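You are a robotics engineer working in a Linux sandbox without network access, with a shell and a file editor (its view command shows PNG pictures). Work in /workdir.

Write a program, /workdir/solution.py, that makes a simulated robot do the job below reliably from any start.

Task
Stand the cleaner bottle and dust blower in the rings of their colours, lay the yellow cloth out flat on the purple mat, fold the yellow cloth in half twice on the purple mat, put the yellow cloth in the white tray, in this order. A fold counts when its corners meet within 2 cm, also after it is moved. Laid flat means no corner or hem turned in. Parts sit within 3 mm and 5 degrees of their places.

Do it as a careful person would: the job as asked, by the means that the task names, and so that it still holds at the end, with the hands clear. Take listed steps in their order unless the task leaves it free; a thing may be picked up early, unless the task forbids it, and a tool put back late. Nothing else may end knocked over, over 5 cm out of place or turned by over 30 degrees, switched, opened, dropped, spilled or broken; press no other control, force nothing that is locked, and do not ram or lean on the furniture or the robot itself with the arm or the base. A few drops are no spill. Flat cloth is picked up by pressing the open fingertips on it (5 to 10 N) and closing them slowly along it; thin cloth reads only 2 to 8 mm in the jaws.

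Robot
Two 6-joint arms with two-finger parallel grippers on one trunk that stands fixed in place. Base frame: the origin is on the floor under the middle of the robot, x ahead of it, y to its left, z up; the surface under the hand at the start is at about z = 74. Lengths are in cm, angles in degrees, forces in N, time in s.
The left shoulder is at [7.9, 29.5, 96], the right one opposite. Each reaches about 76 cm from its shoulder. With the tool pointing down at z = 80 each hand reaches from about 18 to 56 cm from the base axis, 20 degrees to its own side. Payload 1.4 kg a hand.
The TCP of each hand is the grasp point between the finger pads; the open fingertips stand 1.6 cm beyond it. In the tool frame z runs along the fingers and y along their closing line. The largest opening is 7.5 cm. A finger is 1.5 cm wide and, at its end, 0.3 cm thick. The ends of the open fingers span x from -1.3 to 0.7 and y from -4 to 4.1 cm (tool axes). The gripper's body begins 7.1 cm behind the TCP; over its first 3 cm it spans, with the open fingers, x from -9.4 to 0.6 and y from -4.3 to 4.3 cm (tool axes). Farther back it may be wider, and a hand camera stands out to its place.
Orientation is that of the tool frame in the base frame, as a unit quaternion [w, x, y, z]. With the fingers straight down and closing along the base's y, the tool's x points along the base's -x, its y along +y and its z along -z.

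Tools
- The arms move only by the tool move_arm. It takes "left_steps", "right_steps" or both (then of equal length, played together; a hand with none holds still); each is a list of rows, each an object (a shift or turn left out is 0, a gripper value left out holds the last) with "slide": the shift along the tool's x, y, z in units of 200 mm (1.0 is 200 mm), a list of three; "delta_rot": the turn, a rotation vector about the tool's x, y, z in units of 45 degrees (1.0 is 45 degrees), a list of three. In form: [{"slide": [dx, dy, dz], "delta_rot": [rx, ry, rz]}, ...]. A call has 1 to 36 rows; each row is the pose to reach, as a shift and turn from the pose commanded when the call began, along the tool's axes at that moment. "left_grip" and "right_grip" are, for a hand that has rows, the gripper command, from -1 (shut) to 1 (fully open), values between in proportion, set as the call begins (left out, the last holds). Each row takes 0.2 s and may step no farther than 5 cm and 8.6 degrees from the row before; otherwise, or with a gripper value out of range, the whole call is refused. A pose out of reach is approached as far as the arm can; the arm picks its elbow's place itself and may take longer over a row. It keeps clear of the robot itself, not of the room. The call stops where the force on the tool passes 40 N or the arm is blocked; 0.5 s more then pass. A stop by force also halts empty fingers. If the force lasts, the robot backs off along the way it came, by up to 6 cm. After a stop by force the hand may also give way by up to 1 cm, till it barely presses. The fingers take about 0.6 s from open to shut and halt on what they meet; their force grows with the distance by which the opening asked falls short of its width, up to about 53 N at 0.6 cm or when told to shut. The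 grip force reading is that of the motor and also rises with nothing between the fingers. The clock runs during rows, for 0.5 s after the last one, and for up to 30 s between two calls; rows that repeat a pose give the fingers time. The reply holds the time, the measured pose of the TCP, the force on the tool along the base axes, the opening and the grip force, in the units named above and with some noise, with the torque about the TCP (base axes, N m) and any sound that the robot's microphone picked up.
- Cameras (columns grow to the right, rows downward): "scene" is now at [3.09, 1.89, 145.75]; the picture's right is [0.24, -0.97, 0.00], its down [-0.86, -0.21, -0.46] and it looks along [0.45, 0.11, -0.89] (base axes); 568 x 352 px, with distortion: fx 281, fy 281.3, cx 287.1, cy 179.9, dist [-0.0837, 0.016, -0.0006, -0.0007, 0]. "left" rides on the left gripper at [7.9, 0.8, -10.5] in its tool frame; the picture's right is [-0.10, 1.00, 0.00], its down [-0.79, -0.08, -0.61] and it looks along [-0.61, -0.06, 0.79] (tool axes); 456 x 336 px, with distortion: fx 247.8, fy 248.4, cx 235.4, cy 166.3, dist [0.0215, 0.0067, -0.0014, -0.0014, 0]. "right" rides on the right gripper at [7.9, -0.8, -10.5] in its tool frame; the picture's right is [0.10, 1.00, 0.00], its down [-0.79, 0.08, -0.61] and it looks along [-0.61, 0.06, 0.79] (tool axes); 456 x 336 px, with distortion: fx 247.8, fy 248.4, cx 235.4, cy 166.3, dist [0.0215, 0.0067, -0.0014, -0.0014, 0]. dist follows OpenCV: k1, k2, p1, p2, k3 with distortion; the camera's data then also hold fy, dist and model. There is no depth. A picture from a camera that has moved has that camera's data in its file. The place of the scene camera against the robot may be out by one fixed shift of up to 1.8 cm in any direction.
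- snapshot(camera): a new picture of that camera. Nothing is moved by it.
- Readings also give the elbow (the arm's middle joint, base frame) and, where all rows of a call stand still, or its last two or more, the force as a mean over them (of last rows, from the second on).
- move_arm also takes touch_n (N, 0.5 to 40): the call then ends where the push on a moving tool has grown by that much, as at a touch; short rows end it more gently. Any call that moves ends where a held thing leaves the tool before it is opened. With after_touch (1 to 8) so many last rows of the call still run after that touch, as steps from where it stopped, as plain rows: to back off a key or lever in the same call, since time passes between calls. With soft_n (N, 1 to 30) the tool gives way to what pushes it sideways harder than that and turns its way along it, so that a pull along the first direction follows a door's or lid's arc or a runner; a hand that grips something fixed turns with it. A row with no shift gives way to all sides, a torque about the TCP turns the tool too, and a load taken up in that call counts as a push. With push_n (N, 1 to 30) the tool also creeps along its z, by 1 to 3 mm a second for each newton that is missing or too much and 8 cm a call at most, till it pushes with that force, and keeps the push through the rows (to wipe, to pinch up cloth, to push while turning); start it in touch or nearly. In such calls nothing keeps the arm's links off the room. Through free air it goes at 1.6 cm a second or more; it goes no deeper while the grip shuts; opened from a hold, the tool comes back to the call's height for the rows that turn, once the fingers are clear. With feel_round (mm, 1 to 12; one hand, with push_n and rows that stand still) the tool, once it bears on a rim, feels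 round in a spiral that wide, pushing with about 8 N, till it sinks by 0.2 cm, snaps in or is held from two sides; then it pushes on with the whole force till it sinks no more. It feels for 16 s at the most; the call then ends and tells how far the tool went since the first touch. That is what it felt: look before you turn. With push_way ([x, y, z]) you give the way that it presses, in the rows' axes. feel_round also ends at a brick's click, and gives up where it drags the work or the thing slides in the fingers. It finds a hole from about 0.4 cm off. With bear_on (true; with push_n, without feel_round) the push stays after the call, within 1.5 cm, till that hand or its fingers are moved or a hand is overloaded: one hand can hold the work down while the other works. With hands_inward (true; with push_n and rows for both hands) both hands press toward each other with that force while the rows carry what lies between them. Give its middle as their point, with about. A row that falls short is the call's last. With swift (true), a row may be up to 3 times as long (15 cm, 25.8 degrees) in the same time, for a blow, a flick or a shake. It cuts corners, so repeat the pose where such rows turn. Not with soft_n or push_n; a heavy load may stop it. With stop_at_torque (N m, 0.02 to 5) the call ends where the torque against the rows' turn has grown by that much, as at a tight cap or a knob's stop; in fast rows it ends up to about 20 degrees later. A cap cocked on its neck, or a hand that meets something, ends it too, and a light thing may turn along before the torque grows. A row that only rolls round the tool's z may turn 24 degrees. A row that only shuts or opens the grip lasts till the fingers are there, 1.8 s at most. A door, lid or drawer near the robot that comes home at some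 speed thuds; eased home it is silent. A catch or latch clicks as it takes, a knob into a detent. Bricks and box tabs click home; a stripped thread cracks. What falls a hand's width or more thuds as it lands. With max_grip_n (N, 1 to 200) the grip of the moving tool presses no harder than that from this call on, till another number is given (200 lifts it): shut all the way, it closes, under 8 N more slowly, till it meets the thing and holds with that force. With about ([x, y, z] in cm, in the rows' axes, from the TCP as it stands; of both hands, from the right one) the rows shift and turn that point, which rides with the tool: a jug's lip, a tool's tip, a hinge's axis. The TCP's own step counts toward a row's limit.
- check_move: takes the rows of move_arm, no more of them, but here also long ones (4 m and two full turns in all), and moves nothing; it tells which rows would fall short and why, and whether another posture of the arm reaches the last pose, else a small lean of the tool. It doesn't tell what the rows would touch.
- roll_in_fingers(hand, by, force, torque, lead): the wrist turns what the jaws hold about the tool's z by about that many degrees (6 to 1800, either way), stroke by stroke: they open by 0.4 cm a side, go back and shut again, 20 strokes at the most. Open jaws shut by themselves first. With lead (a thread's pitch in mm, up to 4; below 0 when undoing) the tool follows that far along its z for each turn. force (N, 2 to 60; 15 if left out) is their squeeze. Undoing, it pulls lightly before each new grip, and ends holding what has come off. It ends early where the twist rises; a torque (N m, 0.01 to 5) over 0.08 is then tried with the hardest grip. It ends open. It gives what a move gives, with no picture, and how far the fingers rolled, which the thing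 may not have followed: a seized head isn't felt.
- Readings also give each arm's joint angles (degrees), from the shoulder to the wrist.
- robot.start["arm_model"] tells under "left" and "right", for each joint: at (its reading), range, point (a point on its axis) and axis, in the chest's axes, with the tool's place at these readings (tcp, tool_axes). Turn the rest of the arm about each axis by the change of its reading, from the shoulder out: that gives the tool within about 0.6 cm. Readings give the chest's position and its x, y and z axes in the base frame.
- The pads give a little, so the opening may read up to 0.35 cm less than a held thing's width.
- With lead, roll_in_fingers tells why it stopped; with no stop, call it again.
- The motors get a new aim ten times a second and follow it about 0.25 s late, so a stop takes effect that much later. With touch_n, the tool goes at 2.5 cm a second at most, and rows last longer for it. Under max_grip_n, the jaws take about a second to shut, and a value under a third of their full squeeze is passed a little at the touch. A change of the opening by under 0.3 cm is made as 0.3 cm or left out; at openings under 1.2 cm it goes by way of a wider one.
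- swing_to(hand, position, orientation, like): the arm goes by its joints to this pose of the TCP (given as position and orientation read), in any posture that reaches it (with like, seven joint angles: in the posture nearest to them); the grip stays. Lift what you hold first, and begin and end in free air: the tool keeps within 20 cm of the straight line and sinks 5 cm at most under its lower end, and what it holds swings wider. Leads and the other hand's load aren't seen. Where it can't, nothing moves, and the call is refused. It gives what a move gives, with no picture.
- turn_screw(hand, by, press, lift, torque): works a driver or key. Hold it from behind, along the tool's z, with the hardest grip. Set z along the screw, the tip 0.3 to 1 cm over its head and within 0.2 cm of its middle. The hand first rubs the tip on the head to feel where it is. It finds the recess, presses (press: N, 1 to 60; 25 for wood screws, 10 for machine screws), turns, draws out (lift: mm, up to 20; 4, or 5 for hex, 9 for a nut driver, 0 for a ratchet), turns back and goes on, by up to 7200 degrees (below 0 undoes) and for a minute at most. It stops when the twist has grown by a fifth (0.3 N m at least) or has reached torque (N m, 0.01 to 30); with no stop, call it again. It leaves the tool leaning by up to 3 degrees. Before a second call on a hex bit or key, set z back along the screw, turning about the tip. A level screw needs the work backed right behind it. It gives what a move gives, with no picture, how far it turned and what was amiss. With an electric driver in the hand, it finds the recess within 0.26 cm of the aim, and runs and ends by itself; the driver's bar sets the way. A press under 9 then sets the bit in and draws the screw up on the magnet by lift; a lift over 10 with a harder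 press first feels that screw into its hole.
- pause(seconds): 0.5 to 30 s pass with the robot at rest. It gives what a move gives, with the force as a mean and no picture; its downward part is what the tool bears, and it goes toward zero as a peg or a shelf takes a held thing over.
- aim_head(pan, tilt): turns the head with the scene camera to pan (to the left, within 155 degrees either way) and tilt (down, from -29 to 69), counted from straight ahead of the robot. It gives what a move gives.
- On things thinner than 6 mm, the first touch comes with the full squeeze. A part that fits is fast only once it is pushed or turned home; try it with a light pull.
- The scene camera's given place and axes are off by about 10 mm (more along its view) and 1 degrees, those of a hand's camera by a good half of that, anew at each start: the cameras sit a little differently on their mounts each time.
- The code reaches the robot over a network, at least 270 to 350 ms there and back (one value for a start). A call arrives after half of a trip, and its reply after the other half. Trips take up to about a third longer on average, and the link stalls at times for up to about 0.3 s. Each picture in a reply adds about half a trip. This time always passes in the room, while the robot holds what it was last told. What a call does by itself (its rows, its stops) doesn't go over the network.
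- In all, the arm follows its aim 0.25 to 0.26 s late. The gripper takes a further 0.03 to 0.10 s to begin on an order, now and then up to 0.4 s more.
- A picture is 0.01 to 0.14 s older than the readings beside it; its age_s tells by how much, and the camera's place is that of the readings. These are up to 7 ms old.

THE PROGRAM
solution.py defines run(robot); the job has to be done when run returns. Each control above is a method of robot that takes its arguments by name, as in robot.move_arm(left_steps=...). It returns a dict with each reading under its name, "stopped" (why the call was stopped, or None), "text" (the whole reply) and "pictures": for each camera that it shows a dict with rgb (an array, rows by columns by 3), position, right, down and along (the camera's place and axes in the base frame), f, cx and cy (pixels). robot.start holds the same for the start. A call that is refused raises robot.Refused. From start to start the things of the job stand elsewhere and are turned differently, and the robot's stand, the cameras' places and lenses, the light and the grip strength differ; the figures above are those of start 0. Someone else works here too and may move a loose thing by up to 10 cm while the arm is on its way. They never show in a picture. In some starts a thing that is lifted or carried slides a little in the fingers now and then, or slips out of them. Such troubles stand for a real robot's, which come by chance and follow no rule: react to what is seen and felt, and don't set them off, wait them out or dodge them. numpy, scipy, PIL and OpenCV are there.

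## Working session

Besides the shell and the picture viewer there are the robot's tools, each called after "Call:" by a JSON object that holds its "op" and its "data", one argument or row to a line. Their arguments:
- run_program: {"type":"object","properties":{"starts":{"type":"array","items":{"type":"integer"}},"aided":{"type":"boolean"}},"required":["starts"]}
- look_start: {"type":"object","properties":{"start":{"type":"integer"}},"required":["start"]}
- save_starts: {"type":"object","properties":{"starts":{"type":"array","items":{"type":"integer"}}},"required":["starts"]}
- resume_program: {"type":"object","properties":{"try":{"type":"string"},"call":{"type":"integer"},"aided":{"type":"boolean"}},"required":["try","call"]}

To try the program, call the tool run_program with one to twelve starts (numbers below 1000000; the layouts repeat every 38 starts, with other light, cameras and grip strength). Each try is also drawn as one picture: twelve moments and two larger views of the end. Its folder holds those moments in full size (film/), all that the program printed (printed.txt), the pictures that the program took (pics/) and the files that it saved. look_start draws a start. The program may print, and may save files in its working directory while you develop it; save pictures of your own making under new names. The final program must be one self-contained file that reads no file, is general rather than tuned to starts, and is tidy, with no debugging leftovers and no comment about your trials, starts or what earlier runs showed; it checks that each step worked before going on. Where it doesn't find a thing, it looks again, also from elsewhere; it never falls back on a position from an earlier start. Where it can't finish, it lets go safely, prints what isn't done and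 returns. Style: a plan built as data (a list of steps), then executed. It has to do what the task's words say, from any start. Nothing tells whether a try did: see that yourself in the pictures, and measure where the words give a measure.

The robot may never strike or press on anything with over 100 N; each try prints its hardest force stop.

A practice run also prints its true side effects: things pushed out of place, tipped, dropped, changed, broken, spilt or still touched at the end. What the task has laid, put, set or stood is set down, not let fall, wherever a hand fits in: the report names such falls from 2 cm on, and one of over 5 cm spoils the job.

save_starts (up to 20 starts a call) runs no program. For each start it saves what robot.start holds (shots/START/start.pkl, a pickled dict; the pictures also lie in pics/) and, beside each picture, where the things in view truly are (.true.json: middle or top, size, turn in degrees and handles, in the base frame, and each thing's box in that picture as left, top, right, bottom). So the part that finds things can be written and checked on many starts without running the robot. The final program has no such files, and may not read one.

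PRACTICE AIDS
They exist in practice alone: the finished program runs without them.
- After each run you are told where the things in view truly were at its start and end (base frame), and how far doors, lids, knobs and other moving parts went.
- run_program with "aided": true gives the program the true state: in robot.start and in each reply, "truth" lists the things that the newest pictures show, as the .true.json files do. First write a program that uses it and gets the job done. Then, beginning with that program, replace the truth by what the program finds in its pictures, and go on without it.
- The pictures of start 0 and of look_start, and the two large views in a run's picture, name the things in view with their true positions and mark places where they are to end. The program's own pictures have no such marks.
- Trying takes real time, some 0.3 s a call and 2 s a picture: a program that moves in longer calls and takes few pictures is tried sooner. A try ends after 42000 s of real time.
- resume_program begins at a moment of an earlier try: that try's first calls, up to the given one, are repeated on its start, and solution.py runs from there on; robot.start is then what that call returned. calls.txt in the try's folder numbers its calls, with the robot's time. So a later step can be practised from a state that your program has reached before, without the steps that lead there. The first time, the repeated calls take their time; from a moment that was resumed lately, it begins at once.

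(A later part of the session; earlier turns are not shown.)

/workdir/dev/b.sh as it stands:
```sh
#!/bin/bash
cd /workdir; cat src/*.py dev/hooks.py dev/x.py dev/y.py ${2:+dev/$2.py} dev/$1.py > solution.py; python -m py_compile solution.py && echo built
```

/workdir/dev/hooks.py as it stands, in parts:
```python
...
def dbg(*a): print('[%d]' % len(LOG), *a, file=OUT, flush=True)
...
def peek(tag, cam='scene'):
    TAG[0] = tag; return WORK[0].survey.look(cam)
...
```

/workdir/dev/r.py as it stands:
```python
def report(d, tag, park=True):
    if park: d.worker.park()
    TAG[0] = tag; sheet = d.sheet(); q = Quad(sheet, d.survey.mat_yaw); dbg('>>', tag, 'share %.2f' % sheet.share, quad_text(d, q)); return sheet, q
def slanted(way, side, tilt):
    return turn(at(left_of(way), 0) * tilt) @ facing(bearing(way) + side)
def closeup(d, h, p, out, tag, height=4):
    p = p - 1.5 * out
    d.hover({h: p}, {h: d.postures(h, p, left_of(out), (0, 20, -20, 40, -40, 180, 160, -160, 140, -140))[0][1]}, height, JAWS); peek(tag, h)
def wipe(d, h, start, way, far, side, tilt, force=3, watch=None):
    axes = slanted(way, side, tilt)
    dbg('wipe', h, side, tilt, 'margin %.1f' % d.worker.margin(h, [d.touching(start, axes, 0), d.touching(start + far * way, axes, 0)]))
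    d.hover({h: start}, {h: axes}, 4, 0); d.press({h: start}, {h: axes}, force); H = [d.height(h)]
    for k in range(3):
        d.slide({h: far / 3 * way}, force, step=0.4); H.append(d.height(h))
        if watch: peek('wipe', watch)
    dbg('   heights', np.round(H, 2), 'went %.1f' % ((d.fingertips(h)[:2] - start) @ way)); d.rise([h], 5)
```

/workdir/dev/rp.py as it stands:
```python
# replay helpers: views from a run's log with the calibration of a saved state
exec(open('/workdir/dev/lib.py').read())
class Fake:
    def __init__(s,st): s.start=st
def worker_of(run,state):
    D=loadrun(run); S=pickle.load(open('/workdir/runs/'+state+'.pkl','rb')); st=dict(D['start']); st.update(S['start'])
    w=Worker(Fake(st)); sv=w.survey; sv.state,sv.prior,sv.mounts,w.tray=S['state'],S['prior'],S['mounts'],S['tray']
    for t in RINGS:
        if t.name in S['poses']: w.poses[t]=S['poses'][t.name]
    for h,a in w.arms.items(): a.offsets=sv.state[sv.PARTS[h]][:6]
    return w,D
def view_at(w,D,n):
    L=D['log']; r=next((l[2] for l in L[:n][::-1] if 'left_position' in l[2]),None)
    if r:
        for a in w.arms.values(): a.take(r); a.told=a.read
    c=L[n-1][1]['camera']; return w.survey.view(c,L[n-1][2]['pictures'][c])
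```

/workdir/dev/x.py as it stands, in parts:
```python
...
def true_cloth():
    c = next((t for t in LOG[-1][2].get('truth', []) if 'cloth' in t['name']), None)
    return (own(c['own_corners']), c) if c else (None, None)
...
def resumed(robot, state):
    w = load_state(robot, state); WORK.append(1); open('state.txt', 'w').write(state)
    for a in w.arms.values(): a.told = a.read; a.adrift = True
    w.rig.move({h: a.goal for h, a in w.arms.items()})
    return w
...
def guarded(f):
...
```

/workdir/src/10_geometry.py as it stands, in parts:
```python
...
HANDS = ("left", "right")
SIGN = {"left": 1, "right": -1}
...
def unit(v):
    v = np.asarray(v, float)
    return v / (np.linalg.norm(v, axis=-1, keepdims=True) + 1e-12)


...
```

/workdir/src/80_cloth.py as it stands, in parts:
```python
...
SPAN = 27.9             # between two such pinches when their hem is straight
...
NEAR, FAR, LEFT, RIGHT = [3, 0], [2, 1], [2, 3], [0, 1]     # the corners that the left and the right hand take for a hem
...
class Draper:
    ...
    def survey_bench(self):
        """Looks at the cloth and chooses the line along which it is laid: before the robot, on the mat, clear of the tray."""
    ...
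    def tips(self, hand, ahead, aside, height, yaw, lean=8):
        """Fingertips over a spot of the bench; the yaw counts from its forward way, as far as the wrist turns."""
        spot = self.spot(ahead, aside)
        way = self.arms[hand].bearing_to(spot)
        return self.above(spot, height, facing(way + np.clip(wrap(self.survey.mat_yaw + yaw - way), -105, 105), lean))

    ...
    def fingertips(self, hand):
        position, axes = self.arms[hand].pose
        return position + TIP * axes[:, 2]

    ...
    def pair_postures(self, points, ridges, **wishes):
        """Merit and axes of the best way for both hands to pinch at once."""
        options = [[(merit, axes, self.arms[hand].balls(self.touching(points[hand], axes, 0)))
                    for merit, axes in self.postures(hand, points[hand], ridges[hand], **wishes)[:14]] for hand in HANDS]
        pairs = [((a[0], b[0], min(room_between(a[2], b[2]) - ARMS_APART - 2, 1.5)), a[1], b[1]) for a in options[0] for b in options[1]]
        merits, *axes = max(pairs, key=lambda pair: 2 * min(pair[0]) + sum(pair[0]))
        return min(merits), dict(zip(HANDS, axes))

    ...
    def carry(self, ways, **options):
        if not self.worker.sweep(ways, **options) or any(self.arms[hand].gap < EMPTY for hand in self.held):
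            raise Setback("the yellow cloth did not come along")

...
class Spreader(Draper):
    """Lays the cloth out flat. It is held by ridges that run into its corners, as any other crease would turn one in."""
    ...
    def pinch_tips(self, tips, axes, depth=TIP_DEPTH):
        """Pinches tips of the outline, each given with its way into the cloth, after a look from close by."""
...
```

View /workdir/view/a.png

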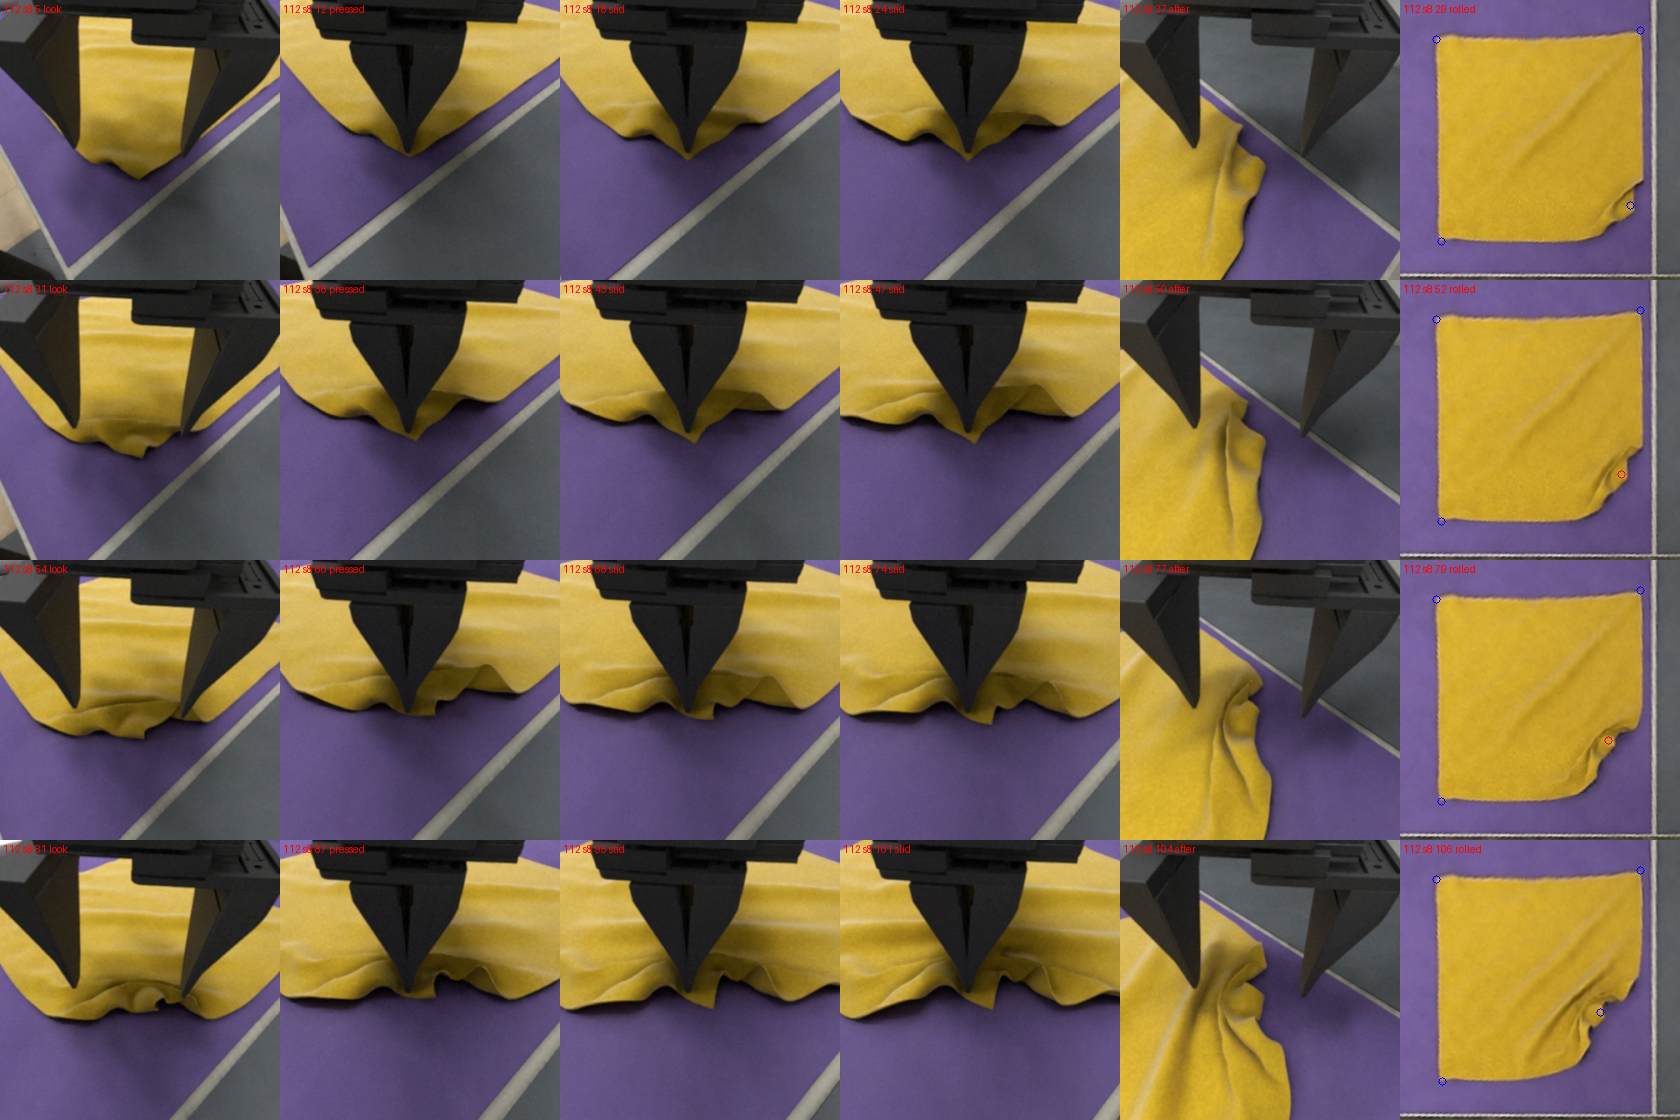

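```bash
cd /workdir && python - <<'E'
import pickle
out=[]
for s in (5,8,13,9,27,17,3):
    D=pickle.load(open(f'runs/108_start{s}/log.pkl','rb')); T=D['extra']
    i=max(k for k,(t,n) in enumerate(T) if t=='open_out')
    sel=[n for t,n in T[i-4:i+3]]
    out.append(f'108_start{s}:'+','.join(map(str,sel)))
open('/tmp/sel','w').write(' '.join(out))
E
python dev/tv.py x.8 c7 mark w29 $(cat /tmp/sel)
```

```text
(no output)
```

View /workdir/view/a.png

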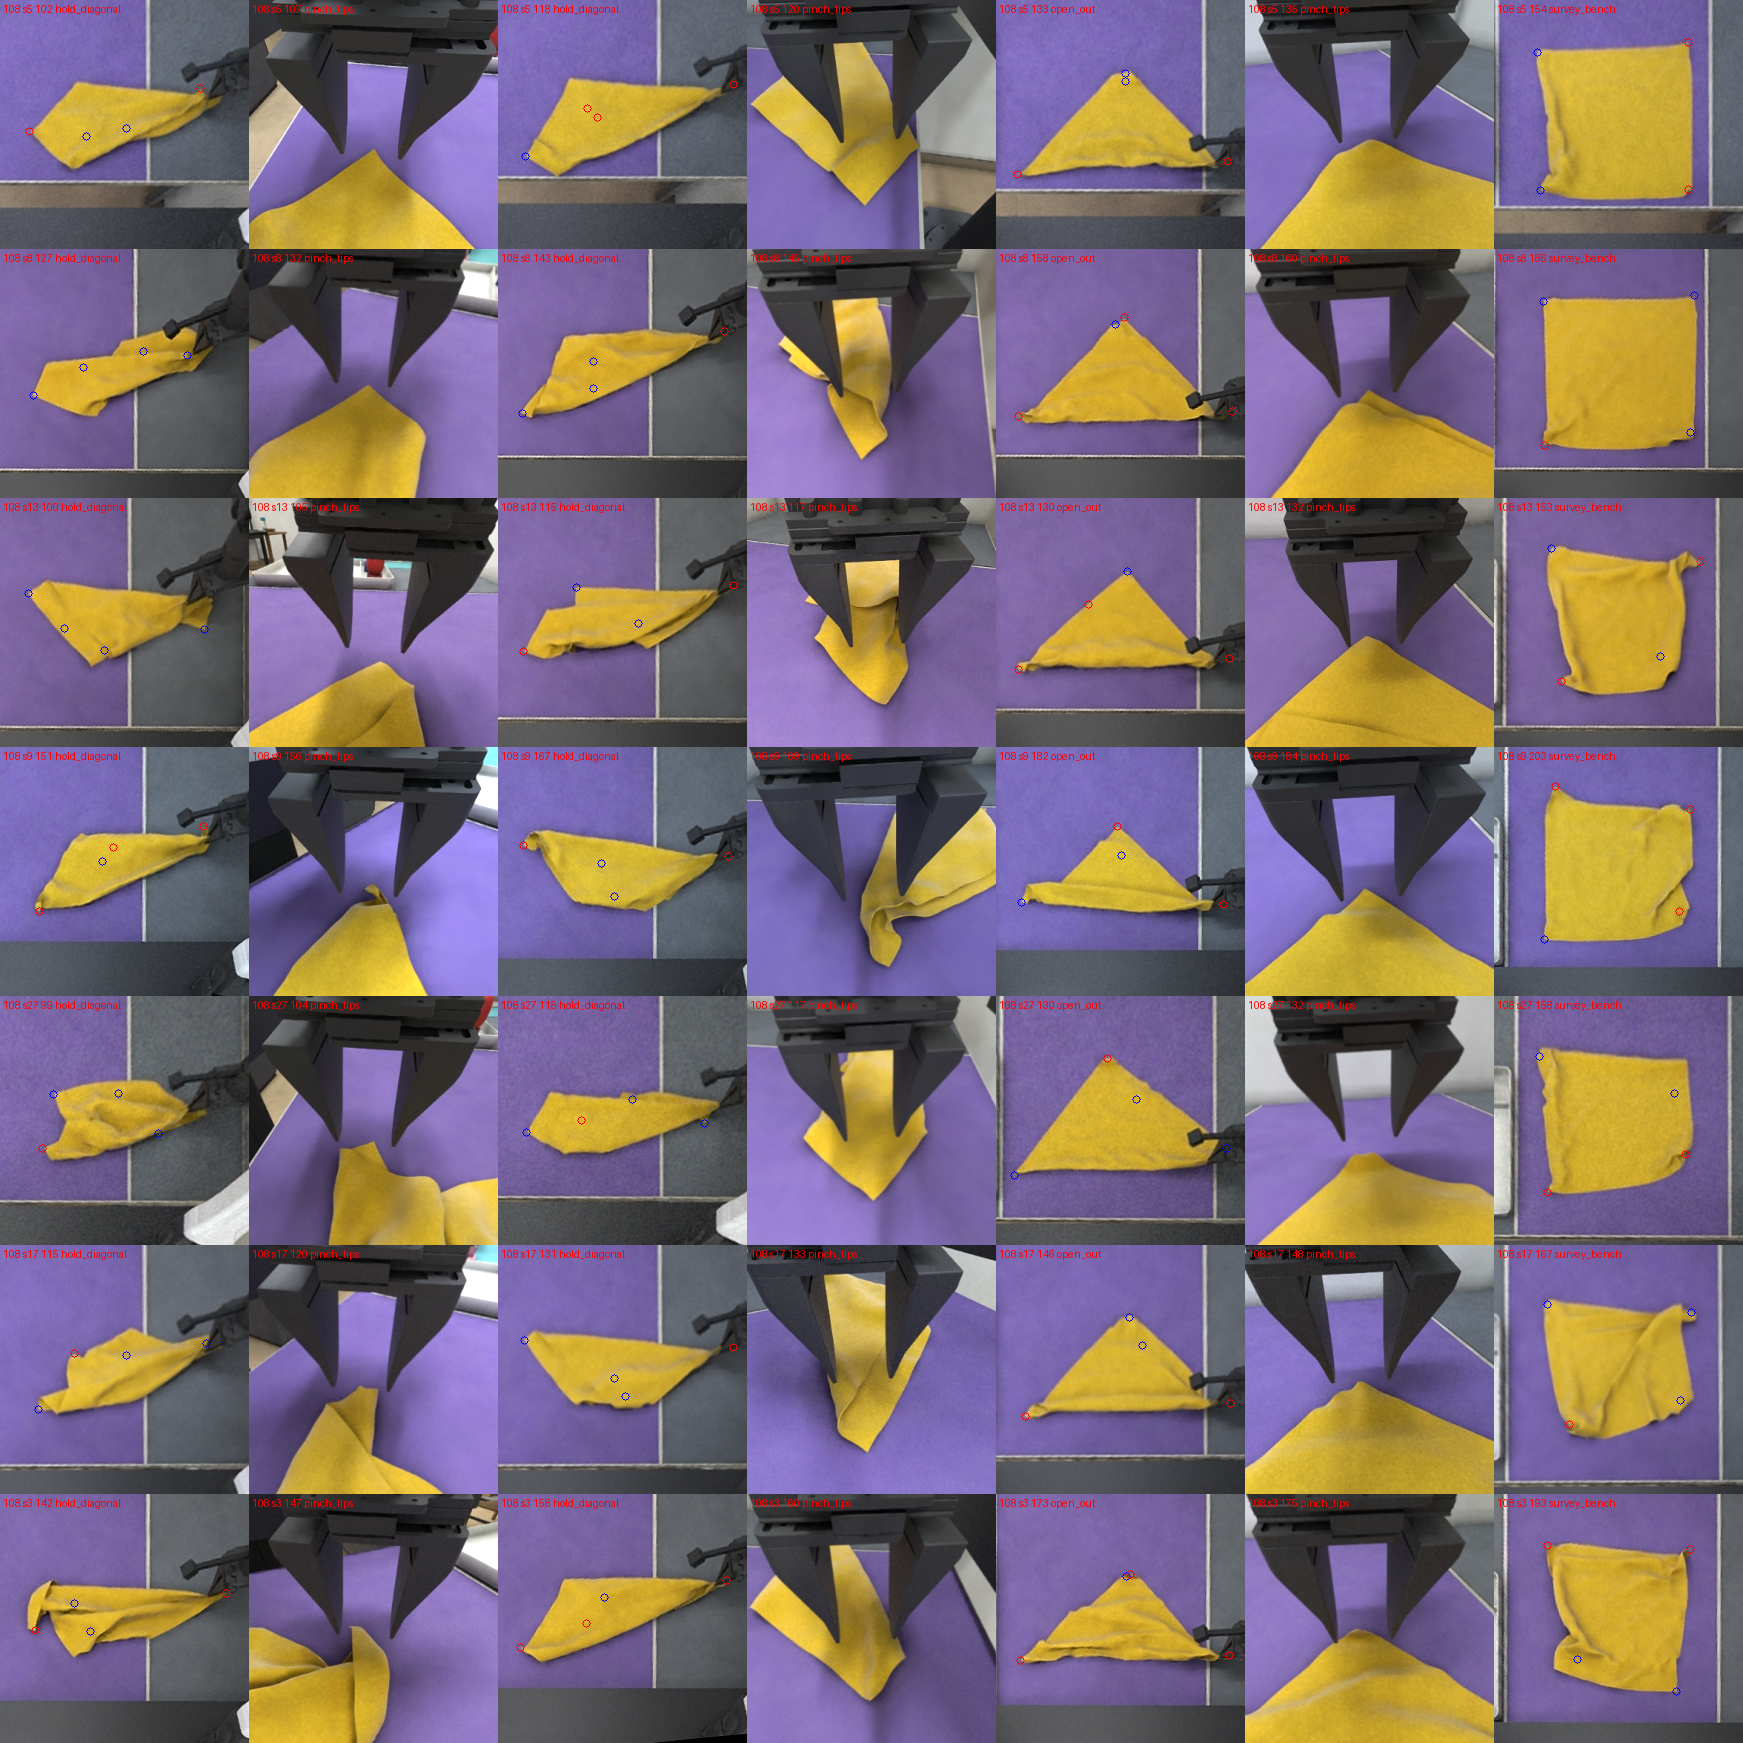

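```bash
cd /workdir && cat >> dev/r.py <<'E'
def stations(d, rows, way, **options):
    "rows: ahead, height, span, yaw (0 = along the lay), lean"
    d.carry({h: [d.tips(h, x, s * span / 2, z, s * way * yaw, lean) for x, z, span, yaw, lean in rows] for h, s in SIGN.items()}, **options)
def state(d, tag):
    peek(tag); C, c = true_cloth(); return C, c
E
cat > dev/e83.py <<'E'
def go(robot):
    w = resumed(robot, '089_start9/stood'); d = Spreader(w); d.survey_bench(); sheet, q = report(d, 'start')
    inward = unit(q.middle - q.corners)
    merit, axes = d.pair_postures(dict(zip(HANDS, (q.corners + 3.5 * inward)[NEAR])), dict(zip(HANDS, inward[NEAR])))
    d.pinch_tips({h: (q.tips[k], inward[k]) for h, k in zip(HANDS, NEAR)}, axes); S = SPAN
    for yaw, gentle in ((90, 1), (45, 1), (90, 0), (110, 1), (70, 1), (45, 0), (90, 1), (110, 0)):
        dbg('==== yaw', yaw, 'gentle', gentle)
        stations(d, [(45, 20, S - 0.3, (45 + yaw) / 2, 8), (61, 38, S, yaw, 8), (69, 37, S, yaw, 8)], -1, hold=5)
        C, c = state(d, 'hang%d' % yaw); peek('hang', 'left'); dbg('   tips', *[d.fingertips(h).round(1) - [0, 0, w.table] for h in HANDS], [d.arms[h].gap for h in HANDS])
        path = [(67, 34), (59, 31), (51, 26), (44, 19), (38, 11)] if gentle else [(63, 30.5), (51, 18), (40, 7)]
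        stations(d, [(x, z, S, yaw, 8) for x, z in path] + [(33, 4, S, 45, 8)], -1, hold=1)
        state(d, 'laid%d_%d' % (yaw, gentle))
run = guarded(go)
E
bash dev/b.sh e83 r
```

```text
built
```

Call:
{"op": "resume_program", "data": {
  "try": "089_start9",
  "call": 169,
  "aided": true
}}

```text
start 9: the program ran to its end; ended at 528 s after 57 calls; force stops 0; side effects: clean cloth is still touched; picture: runs/113_start9/film.png
truly, at the start (base frame, cm): blue screen cleaner bottle middle [41.1, 13.7, 81.2], turned -42.0 degrees; red dust blower middle [38.4, 1.0, 80.4], turned -60.0 degrees; yellow cloth middle [43.7, -37.0, 76.0], its own corners [[39.2, -33.6, 74.1], [36.5, -43.1, 74.1], [51.5, -36.6, 74.1], [42.5, -29.6, 76.3]], 24% lying open; purple mat top [49.6, 3.6, 74.0], turned -90.0 degrees; white tray top [31.8, 41.9, 74.4], turned -90.0 degrees; white tray middle [35.6, 41.9, 75.8], turned -90.0 degrees; red-taped hard disk middle [32.6, 69.8, 79.6], turned -90.0 degrees; disk holder middle [32.6, 69.8, 75.6], turned -90.0 degrees; hard disk middle [32.6, 83.2, 80.4], turned -90.0 degrees
truly, at the end (base frame, cm): yellow cloth middle [46.0, 0.0, 75.1], its own corners [[29.9, 16.7, 79.1], [59.2, 15.8, 74.1], [62.9, -12.6, 74.1], [32.0, -15.8, 75.9]], 79% lying open; purple mat top [49.6, 3.6, 74.0], turned -90.0 degrees; white tray top [31.8, 41.9, 74.4], turned -90.0 degrees; white tray middle [35.6, 41.9, 75.8], turned -90.0 degrees
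```

```bash
cd /workdir && R=$(ls runs | tail -1); cut -c1-200 runs/$R/dbg.txt; python dev/tv.py x.9 c6 mark w26 $R 'hang*' 'laid*'
```

```text
[2]   <survey_bench> t=371 open 0.98 top 1.3 (28.5 16.7 0.3) (63.9 17.3 0.4) (64.0 -17.4 0.7) (28.3 -17.3 0.1) sides [35.4 34.7 35.7 34. ]
[3]   <start> t=371 open 0.98 top 1.3 (28.5 16.7 0.3) (63.9 17.3 0.4) (64.0 -17.4 0.7) (28.3 -17.3 0.1) sides [35.4 34.7 35.7 34. ]
[3] >> start share 0.99 ang [99. 90. 99. 96.] tipsides [35.8 34.4 34.8 33.8] sides [36.1 35.4 34.3 35.2] ragged 0.8 blunt [0.4 0.1 0.8 0.8] dents [0.  0.8 0.  0.4] mid [46.4  0.4] yaw -1
[13]    pinched left [31.  14.3] yaw -46 lean 8 gap 0.26 right [ 31.5 -14.4] yaw 44 lean 8 gap 0.26
[13] ==== yaw 90 gentle 1
[15]   <hang90> t=398 open 0.12 top 38.6 (68.1 17.1 37.5) (71.4 12.4 8.0) (71.1 -16.4 7.0) (69.6 -15.7 35.2) sides [30.1 28.8 28.2 32.9]
[16]    tips [68.8 13.9 36.9] [ 69.1 -13.9  36.7] [0.26, 0.26]
[19]   <laid90_1> t=409 open 0.63 top 6.3 (30.8 16.5 5.4) (58.5 13.6 2.0) (58.6 -16.7 0.1) (30.1 -15.0 3.6) sides [28.1 30.4 28.8 31.6]
[19] ==== yaw 45 gentle 1
[21]   <hang45> t=416 open 0.13 top 39.1 (66.6 16.4 35.5) (66.3 15.0 7.9) (71.1 -17.6 7.9) (68.9 -14.4 34.1) sides [27.6 33.  26.5 30.9]
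[22]    tips [68.8 14.  36.8] [ 69.3 -14.1  37. ] [0.26, 0.26]
[24]   <laid45_1> t=425 open 0.69 top 6.3 (30.9 16.6 5.4) (55.3 15.8 0.1) (59.1 -17.0 0.1) (30.3 -14.9 3.7) sides [25.  33.  29.1 31.6]
[24] ==== yaw 90 gentle 0
[26]   <hang90> t=432 open 0.13 top 38.1 (68.5 17.1 37.5) (64.0 15.1 6.8) (69.9 -16.5 6.4) (69.9 -15.8 34.7) sides [31.1 32.1 28.3 33. ]
[27]    tips [68.8 14.  36.9] [ 69.2 -14.   36.5] [0.26, 0.26]
[29]   <laid90_0> t=441 open 0.79 top 6.2 (31.0 16.5 5.3) (60.8 15.1 0.1) (63.6 -13.5 0.1) (30.2 -15.0 3.2) sides [30.3 28.7 33.6 31.6]
[29] ==== yaw 110 gentle 1
[31]   <hang110> t=449 open 0.14 top 38.2 (69.9 16.8 38.0) (68.3 15.1 6.5) (71.2 -15.0 6.1) (70.3 -15.9 35.3) sides [31.6 30.2 29.2 32.8]
[32]    tips [69.2 13.9 36.7] [ 69.  -14.2  36.7] [0.26, 0.24]
[35]   <laid110_1> t=460 open 0.72 top 6.4 (30.9 16.5 5.4) (54.8 14.9 0.6) (60.3 -13.3 0.1) (30.1 -15.4 3.1) sides [24.4 28.7 30.4 32. ]
[35] ==== yaw 70 gentle 1
[37]   <hang70> t=467 open 0.13 top 38.6 (67.8 17.0 36.6) (64.3 12.2 7.9) (71.0 -14.8 6.9) (69.6 -15.4 33.6) sides [29.3 27.8 26.7 32.6]
[38]    tips [69.  13.9 37. ] [ 69.2 -14.1  36.6] [0.26, 0.24]
[40]   <laid70_1> t=476 open 0.72 top 6.4 (30.8 16.3 5.4) (53.8 15.4 0.7) (60.8 -13.5 0.1) (30.0 -15.6 3.1) sides [23.5 29.7 31.  32. ]
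[40] ==== yaw 45 gentle 0
[42]   <hang45> t=484 open 0.12 top 39.2 (67.2 16.4 35.6) (65.8 12.3 8.2) (71.2 -14.7 7.2) (68.7 -14.6 33.3) sides [27.7 27.6 26.2 31.1]
[43]    tips [69.1 14.  37. ] [ 69.  -14.2  36.6] [0.26, 0.24]
[45]   <laid45_0> t=492 open 0.81 top 6.1 (30.7 16.4 5.2) (62.4 16.5 0.1) (63.7 -12.1 0.1) (30.1 -15.5 2.9) sides [32.1 28.6 33.9 32. ]
[45] ==== yaw 90 gentle 1
[47]   <hang90> t=500 open 0.13 top 38.0 (68.7 17.1 37.5) (63.8 13.1 7.3) (70.0 -14.8 6.7) (69.4 -15.9 34.3) sides [30.9 28.6 27.6 33.2]
[48]    tips [69.  14.  36.9] [ 68.9 -14.1  36.8] [0.26, 0.24]
[51]   <laid90_1> t=510 open 0.73 top 6.1 (30.8 16.4 5.1) (54.1 14.4 0.8) (60.9 -15.1 0.5) (32.5 -15.9 2.0) sides [23.8 30.3 28.5 32.5]
[51] ==== yaw 110 gentle 0
[53]   <hang110> t=518 open 0.12 top 38.5 (69.9 16.8 38.3) (64.5 15.5 7.3) (70.4 -15.2 6.6) (71.5 -14.1 34.5) sides [31.5 31.3 27.9 31.2]
[54]    tips [69.2 13.8 37.1] [ 69.  -14.   36.7] [0.26, 0.22]
[57]   <laid110_0> t=528 open 0.79 top 6.1 (30.8 16.4 5.1) (60.1 15.5 0.1) (63.8 -12.9 0.1) (32.9 -16.1 1.9) sides [29.7 28.6 31.1 32.7]
[57] == END t=528
```

View /workdir/view/a.png

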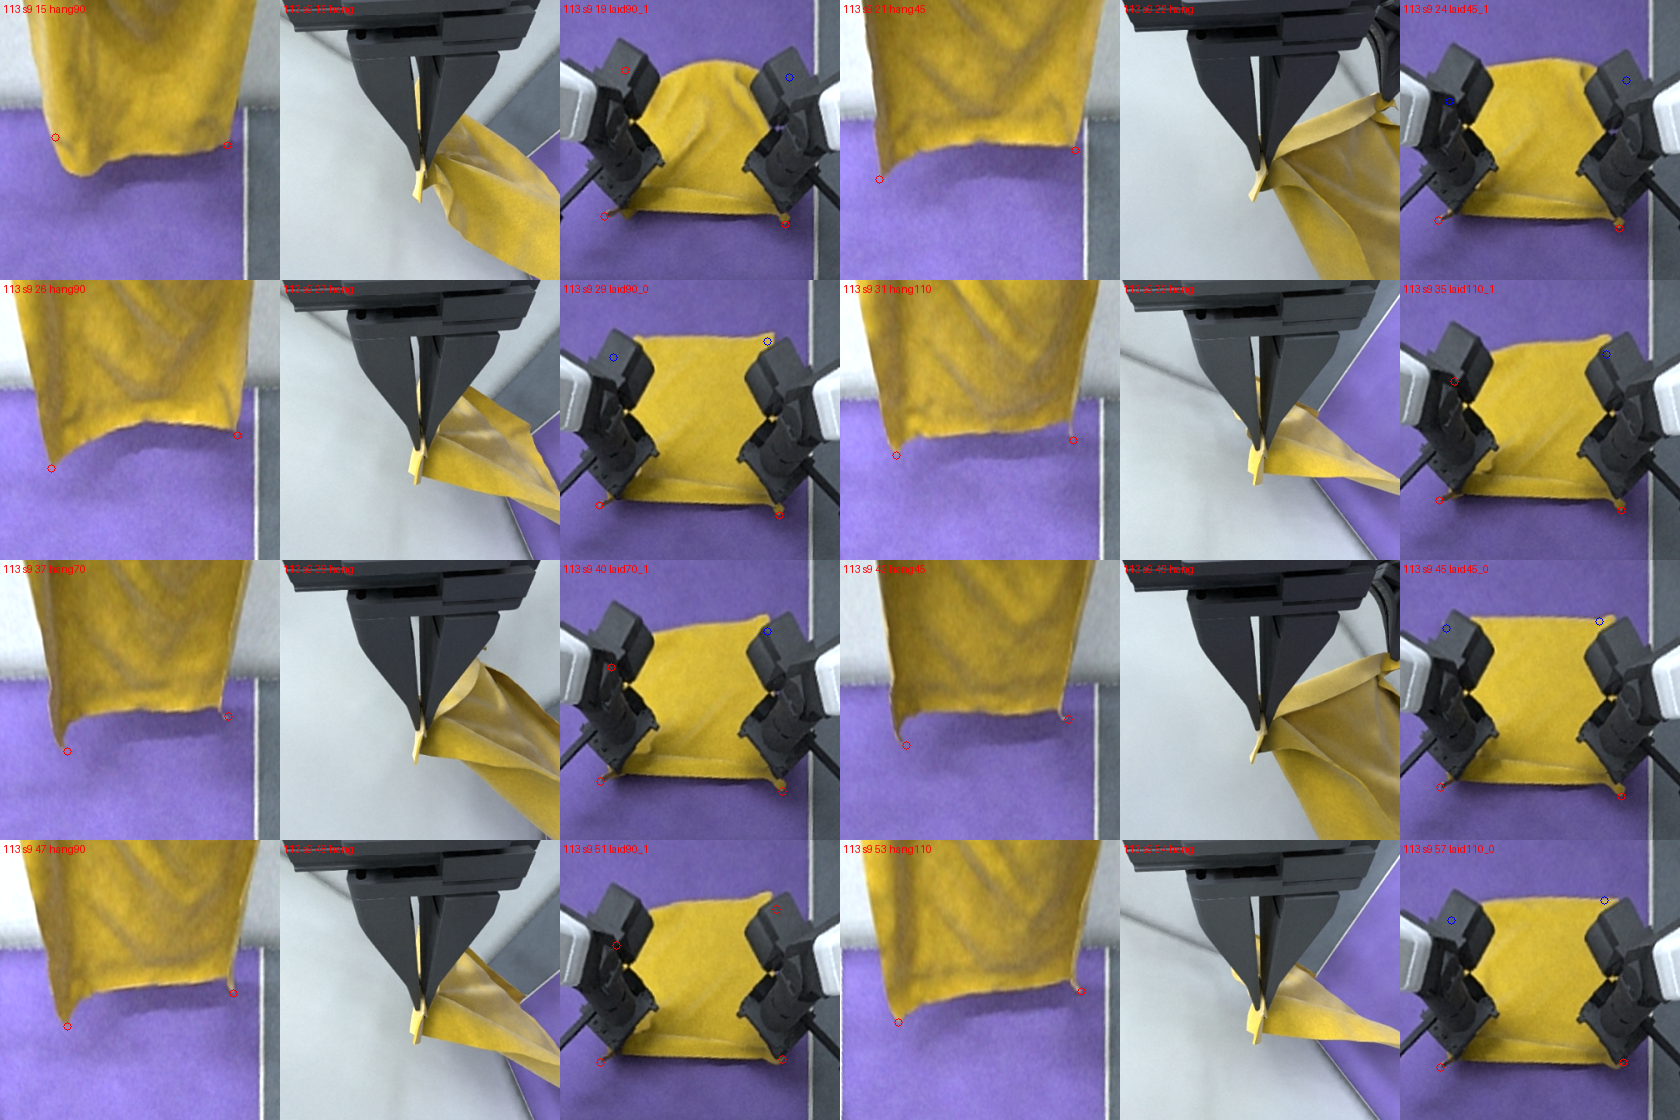

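```bash
cd /workdir; sed -n '/^class Spreader/,$p' old/v6/80_cloth.py | sed -n '1,125p'
```

```text
class Spreader(Draper):
    """Lays the cloth out flat."""

    def trail(self):
        """Lets the cloth hang from the right hand and trails it over the bench; a corner ends farthest from the hand."""
        start = np.array([38.0, min(self.tray_side - 11, 17)])
        way = heading(-math.degrees(math.asin(min((start[1] - self.wall - 11) / 54, 1))))
        start[0] -= 14 * way[0]
        lifted = (self.on_bench(self.place_of("right")) + start) / 2
        self.carry({"right": [self.tips("right", *lifted, 36, 30), self.tips("right", *start, 52, 60)]}, step=2.8, hold=4)
        self.carry({"right": [self.tips("right", *(start + far * way), height, yaw)
                              for far, height, yaw in ((1, 47, 60), (38, 8, 50), (54, 3, 45))]})

    def fetch(self, sheet, index):
        """Lifts the cloth with the left hand and lays it where the right one gets at it."""
        self.pinch_tip("left", sheet, index)
        here = self.on_bench(self.place_of("left"))
        self.carry({"left": [self.tips("left", *here, 20, -20), self.tips("left", 34, min(here[1], 12), 46, -30),
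                             self.tips("left", 34, 6, 30, -30), self.tips("left", 36, -10, 3, -40)]})
        self.release("left")

    def reachable_tips(self, hand, sheet):
        return [index for index in sheet.tips() if self.postures(hand, *sheet.corner(index)[:2])[0][0] > 0.6]

    def lay_forward(self, span):
        """Hangs the cloth up near the robot and lays it down away from it: its free hem ends near and clean."""
        near, aside = max(self.near + 2, 25), min(self.tray_side - 12 - span / 2, 0)
        half_way = (self.middle() + [near + 6, aside]) / 2
        self.carry_pair([(*half_way, 18, min(span, self.apart()) - 1, 45), (near + 3, aside, 39, span - 0.5, 45),
                         (near, aside, 37, span, 45)], hold=4)
        self.carry_pair([(near, aside, 34, span, 45), (near + 27, aside, 7, span, 30), (62, aside, 2, span, 10),
                         (63, aside, 1.5, span - 0.6, 10)])
        self.release(*HANDS)

    def lay_backward(self, span):
        """Hangs the cloth up far from the robot, lays it down toward it with the held hem tilted ahead, and strokes that out."""
        end = max(self.near + 11, 35.5)
        half_way = (self.middle() + [58, 0]) / 2
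        self.carry_pair([(*half_way, 20, span - 0.3, 90), (60, 0, 37, span, 90), (68, 0, 37, span, 90)], hold=4)
        self.carry_pair([(67, 0, 32, span, 90), (end + 7, 0, 7, span, 90, 30), (end, 0, 3.5, span, 90, 30)])
        self.carry_pair([(end + 1, 0, 1, span - 0.3, 90, 30), (end + 1.3, 0, 0.6, span - 0.3, 90)], step=0.8, exact=True)
        self.bear_down(HANDS, 5, hold=3)
        self.bear_down(HANDS, 5, hold=5, opening=PINCH + 0.6)
        self.slide({hand: self.spot(-4.5, 0.6 * sign) - self.spot(0, 0) for hand, sign in SIGN.items()})
        self.rise(HANDS)

    def open_out(self, sheet, attempt):
        """Gets a corner of the heap into the right hand, a shoulder into the left one, and lays the cloth down by them."""
        tips = self.reachable_tips("right", sheet)
        if not tips:
            tips = self.reachable_tips("left", sheet)
            if not tips:
                raise Setback("no hand gets at the yellow cloth")
            return self.fetch(sheet, tips[attempt % len(tips)])
        index = tips[attempt % len(tips)]
        for last in (False, True):
            self.pinch_tip("right", sheet, index)
            self.trail()
            sheet, held = self.sheet(), self.place_of("right")
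            distances = length(sheet.points - held)
            index = distances.argmax()
            if last or distances[index] > DIAGONAL - 9:
                break
            self.release("right")
        options = []
        for side in (1, -1):
            way = side * left_of(unit(sheet.points[index] - held))
            shoulder = sheet.points[np.where((distances > 25) & (distances < SIDE), sheet.points @ way, -np.inf).argmax()]
            along = unit(held - shoulder)
            point = shoulder - 2.4 * way + 1.5 * along
            merit, axes = self.postures("left", point, along)[0]
            options.append((min((shoulder - held) @ way, 10) + 3 * merit, point, axes))
        _, point, axes = max(options, key=lambda option: option[0])
        self.hover({"left": point}, {"left": axes})
        self.pinch({"left": point}, {"left": axes})
        self.lay_forward(self.apart())

    def hems_of(self, sheet):
        """Stretches of the outline that may be whole hems, the cleanest first: their flaw and the indices of their ends."""
        tips, found = sheet.tips(), []
        for first in tips:
            for last in tips:
                span = length(sheet.points[first] - sheet.points[last])
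                if 24 < span < SIDE + 2 and sheet.bulge(first, last) < 6:
                    angles = sum(max(abs(sheet.corner(index)[2] - 95) - 15, 0) for index in (first, last))
                    found.append((max(SIDE - 2 - span, 0) + max(sheet.bulge(first, last) - 1.6, 0) + angles / 10, first, last))
        return sorted(found)

    def lay_by_clean_hem(self, sheet):
        """Lays the cloth down by a clean hem, if there is one that the hands get at."""
        for flaw, *ends in self.hems_of(sheet):
            corners = dict(zip(HANDS, sheet.points[ends]))
            hems = {hand: sheet.hems(index, 8) for hand, index in zip(HANDS, ends)}
            if flaw >= 1:
                break
            points, ridges = self.hem_grips(corners, hems)
            merit, axes = self.pair_postures(points, ridges, twists=(0, 12, -12), both_ways=False)
            if merit > 0:
                self.hover(points, axes, 4)
                self.pinch(points, axes)
                self.lay_backward(min(self.apart() + 1.5, SIDE - 2 * INSET + 0.3))
                return True
        return False

    def lay_by_tips(self, sheet):
        """Lays the cloth down by the best two neighbouring tips that the hands get at."""
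        options = []
        for flaw, *ends in self.hems_of(sheet)[:5]:
            ends.sort(key=lambda index: -self.on_bench(sheet.points[index])[1])
            tips, ridges, _ = (dict(zip(HANDS, values)) for values in zip(*map(sheet.corner, ends)))
            merit, axes = self.pair_postures({hand: tips[hand] + TIP_DEPTH * ridges[hand] for hand in HANDS}, ridges,
                                             twists=(0, 25, -25, 50, -50, 75, -75))
            if merit > -1:
                options.append((flaw - 2 * merit, tips, ridges, axes))
        if not options:
            return False
        _, tips, ridges, axes = min(options, key=lambda option: option[0])
        points = {}
        for hand in HANDS:
            self.hover({hand: tips[hand] + TIP_DEPTH * ridges[hand]}, axes)
            close = self.sheet(hand)
            points[hand] = close.points[close.extreme(-ridges[hand], tips[hand])] + TIP_DEPTH * ridges[hand]
        self.pinch(points, axes)
        self.lay_forward(min(self.apart() + 1, SIDE - 1.4 * TIP_DEPTH))
        return True
```

```bash
cd /workdir && python - <<'E'
import pickle,glob
out=[]
for s in (1,3,5,8,9,13,17,21):
    D=pickle.load(open(f'runs/089_start{s}/log.pkl','rb')); T=D['extra']
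    print(s,[(t,n) for t,n in T if n>80][:0])
    sb=[k for k,(t,n) in enumerate(T) if t=='survey_bench']
    sel=[n for t,n in T[sb[0]:sb[min(3,len(sb)-1)]+1] if D['log'][n-1][1]['camera']=='scene'][:7]
    out.append(f'089_start{s}:'+','.join(map(str,sel)))
open('/tmp/sel','w').write(' '.join(out))
E
python dev/tv.py x.7 c7 mark w29 $(cat /tmp/sel)
```

```text
1 []
3 []
5 []
8 []
9 []
13 []
17 []
21 []
```

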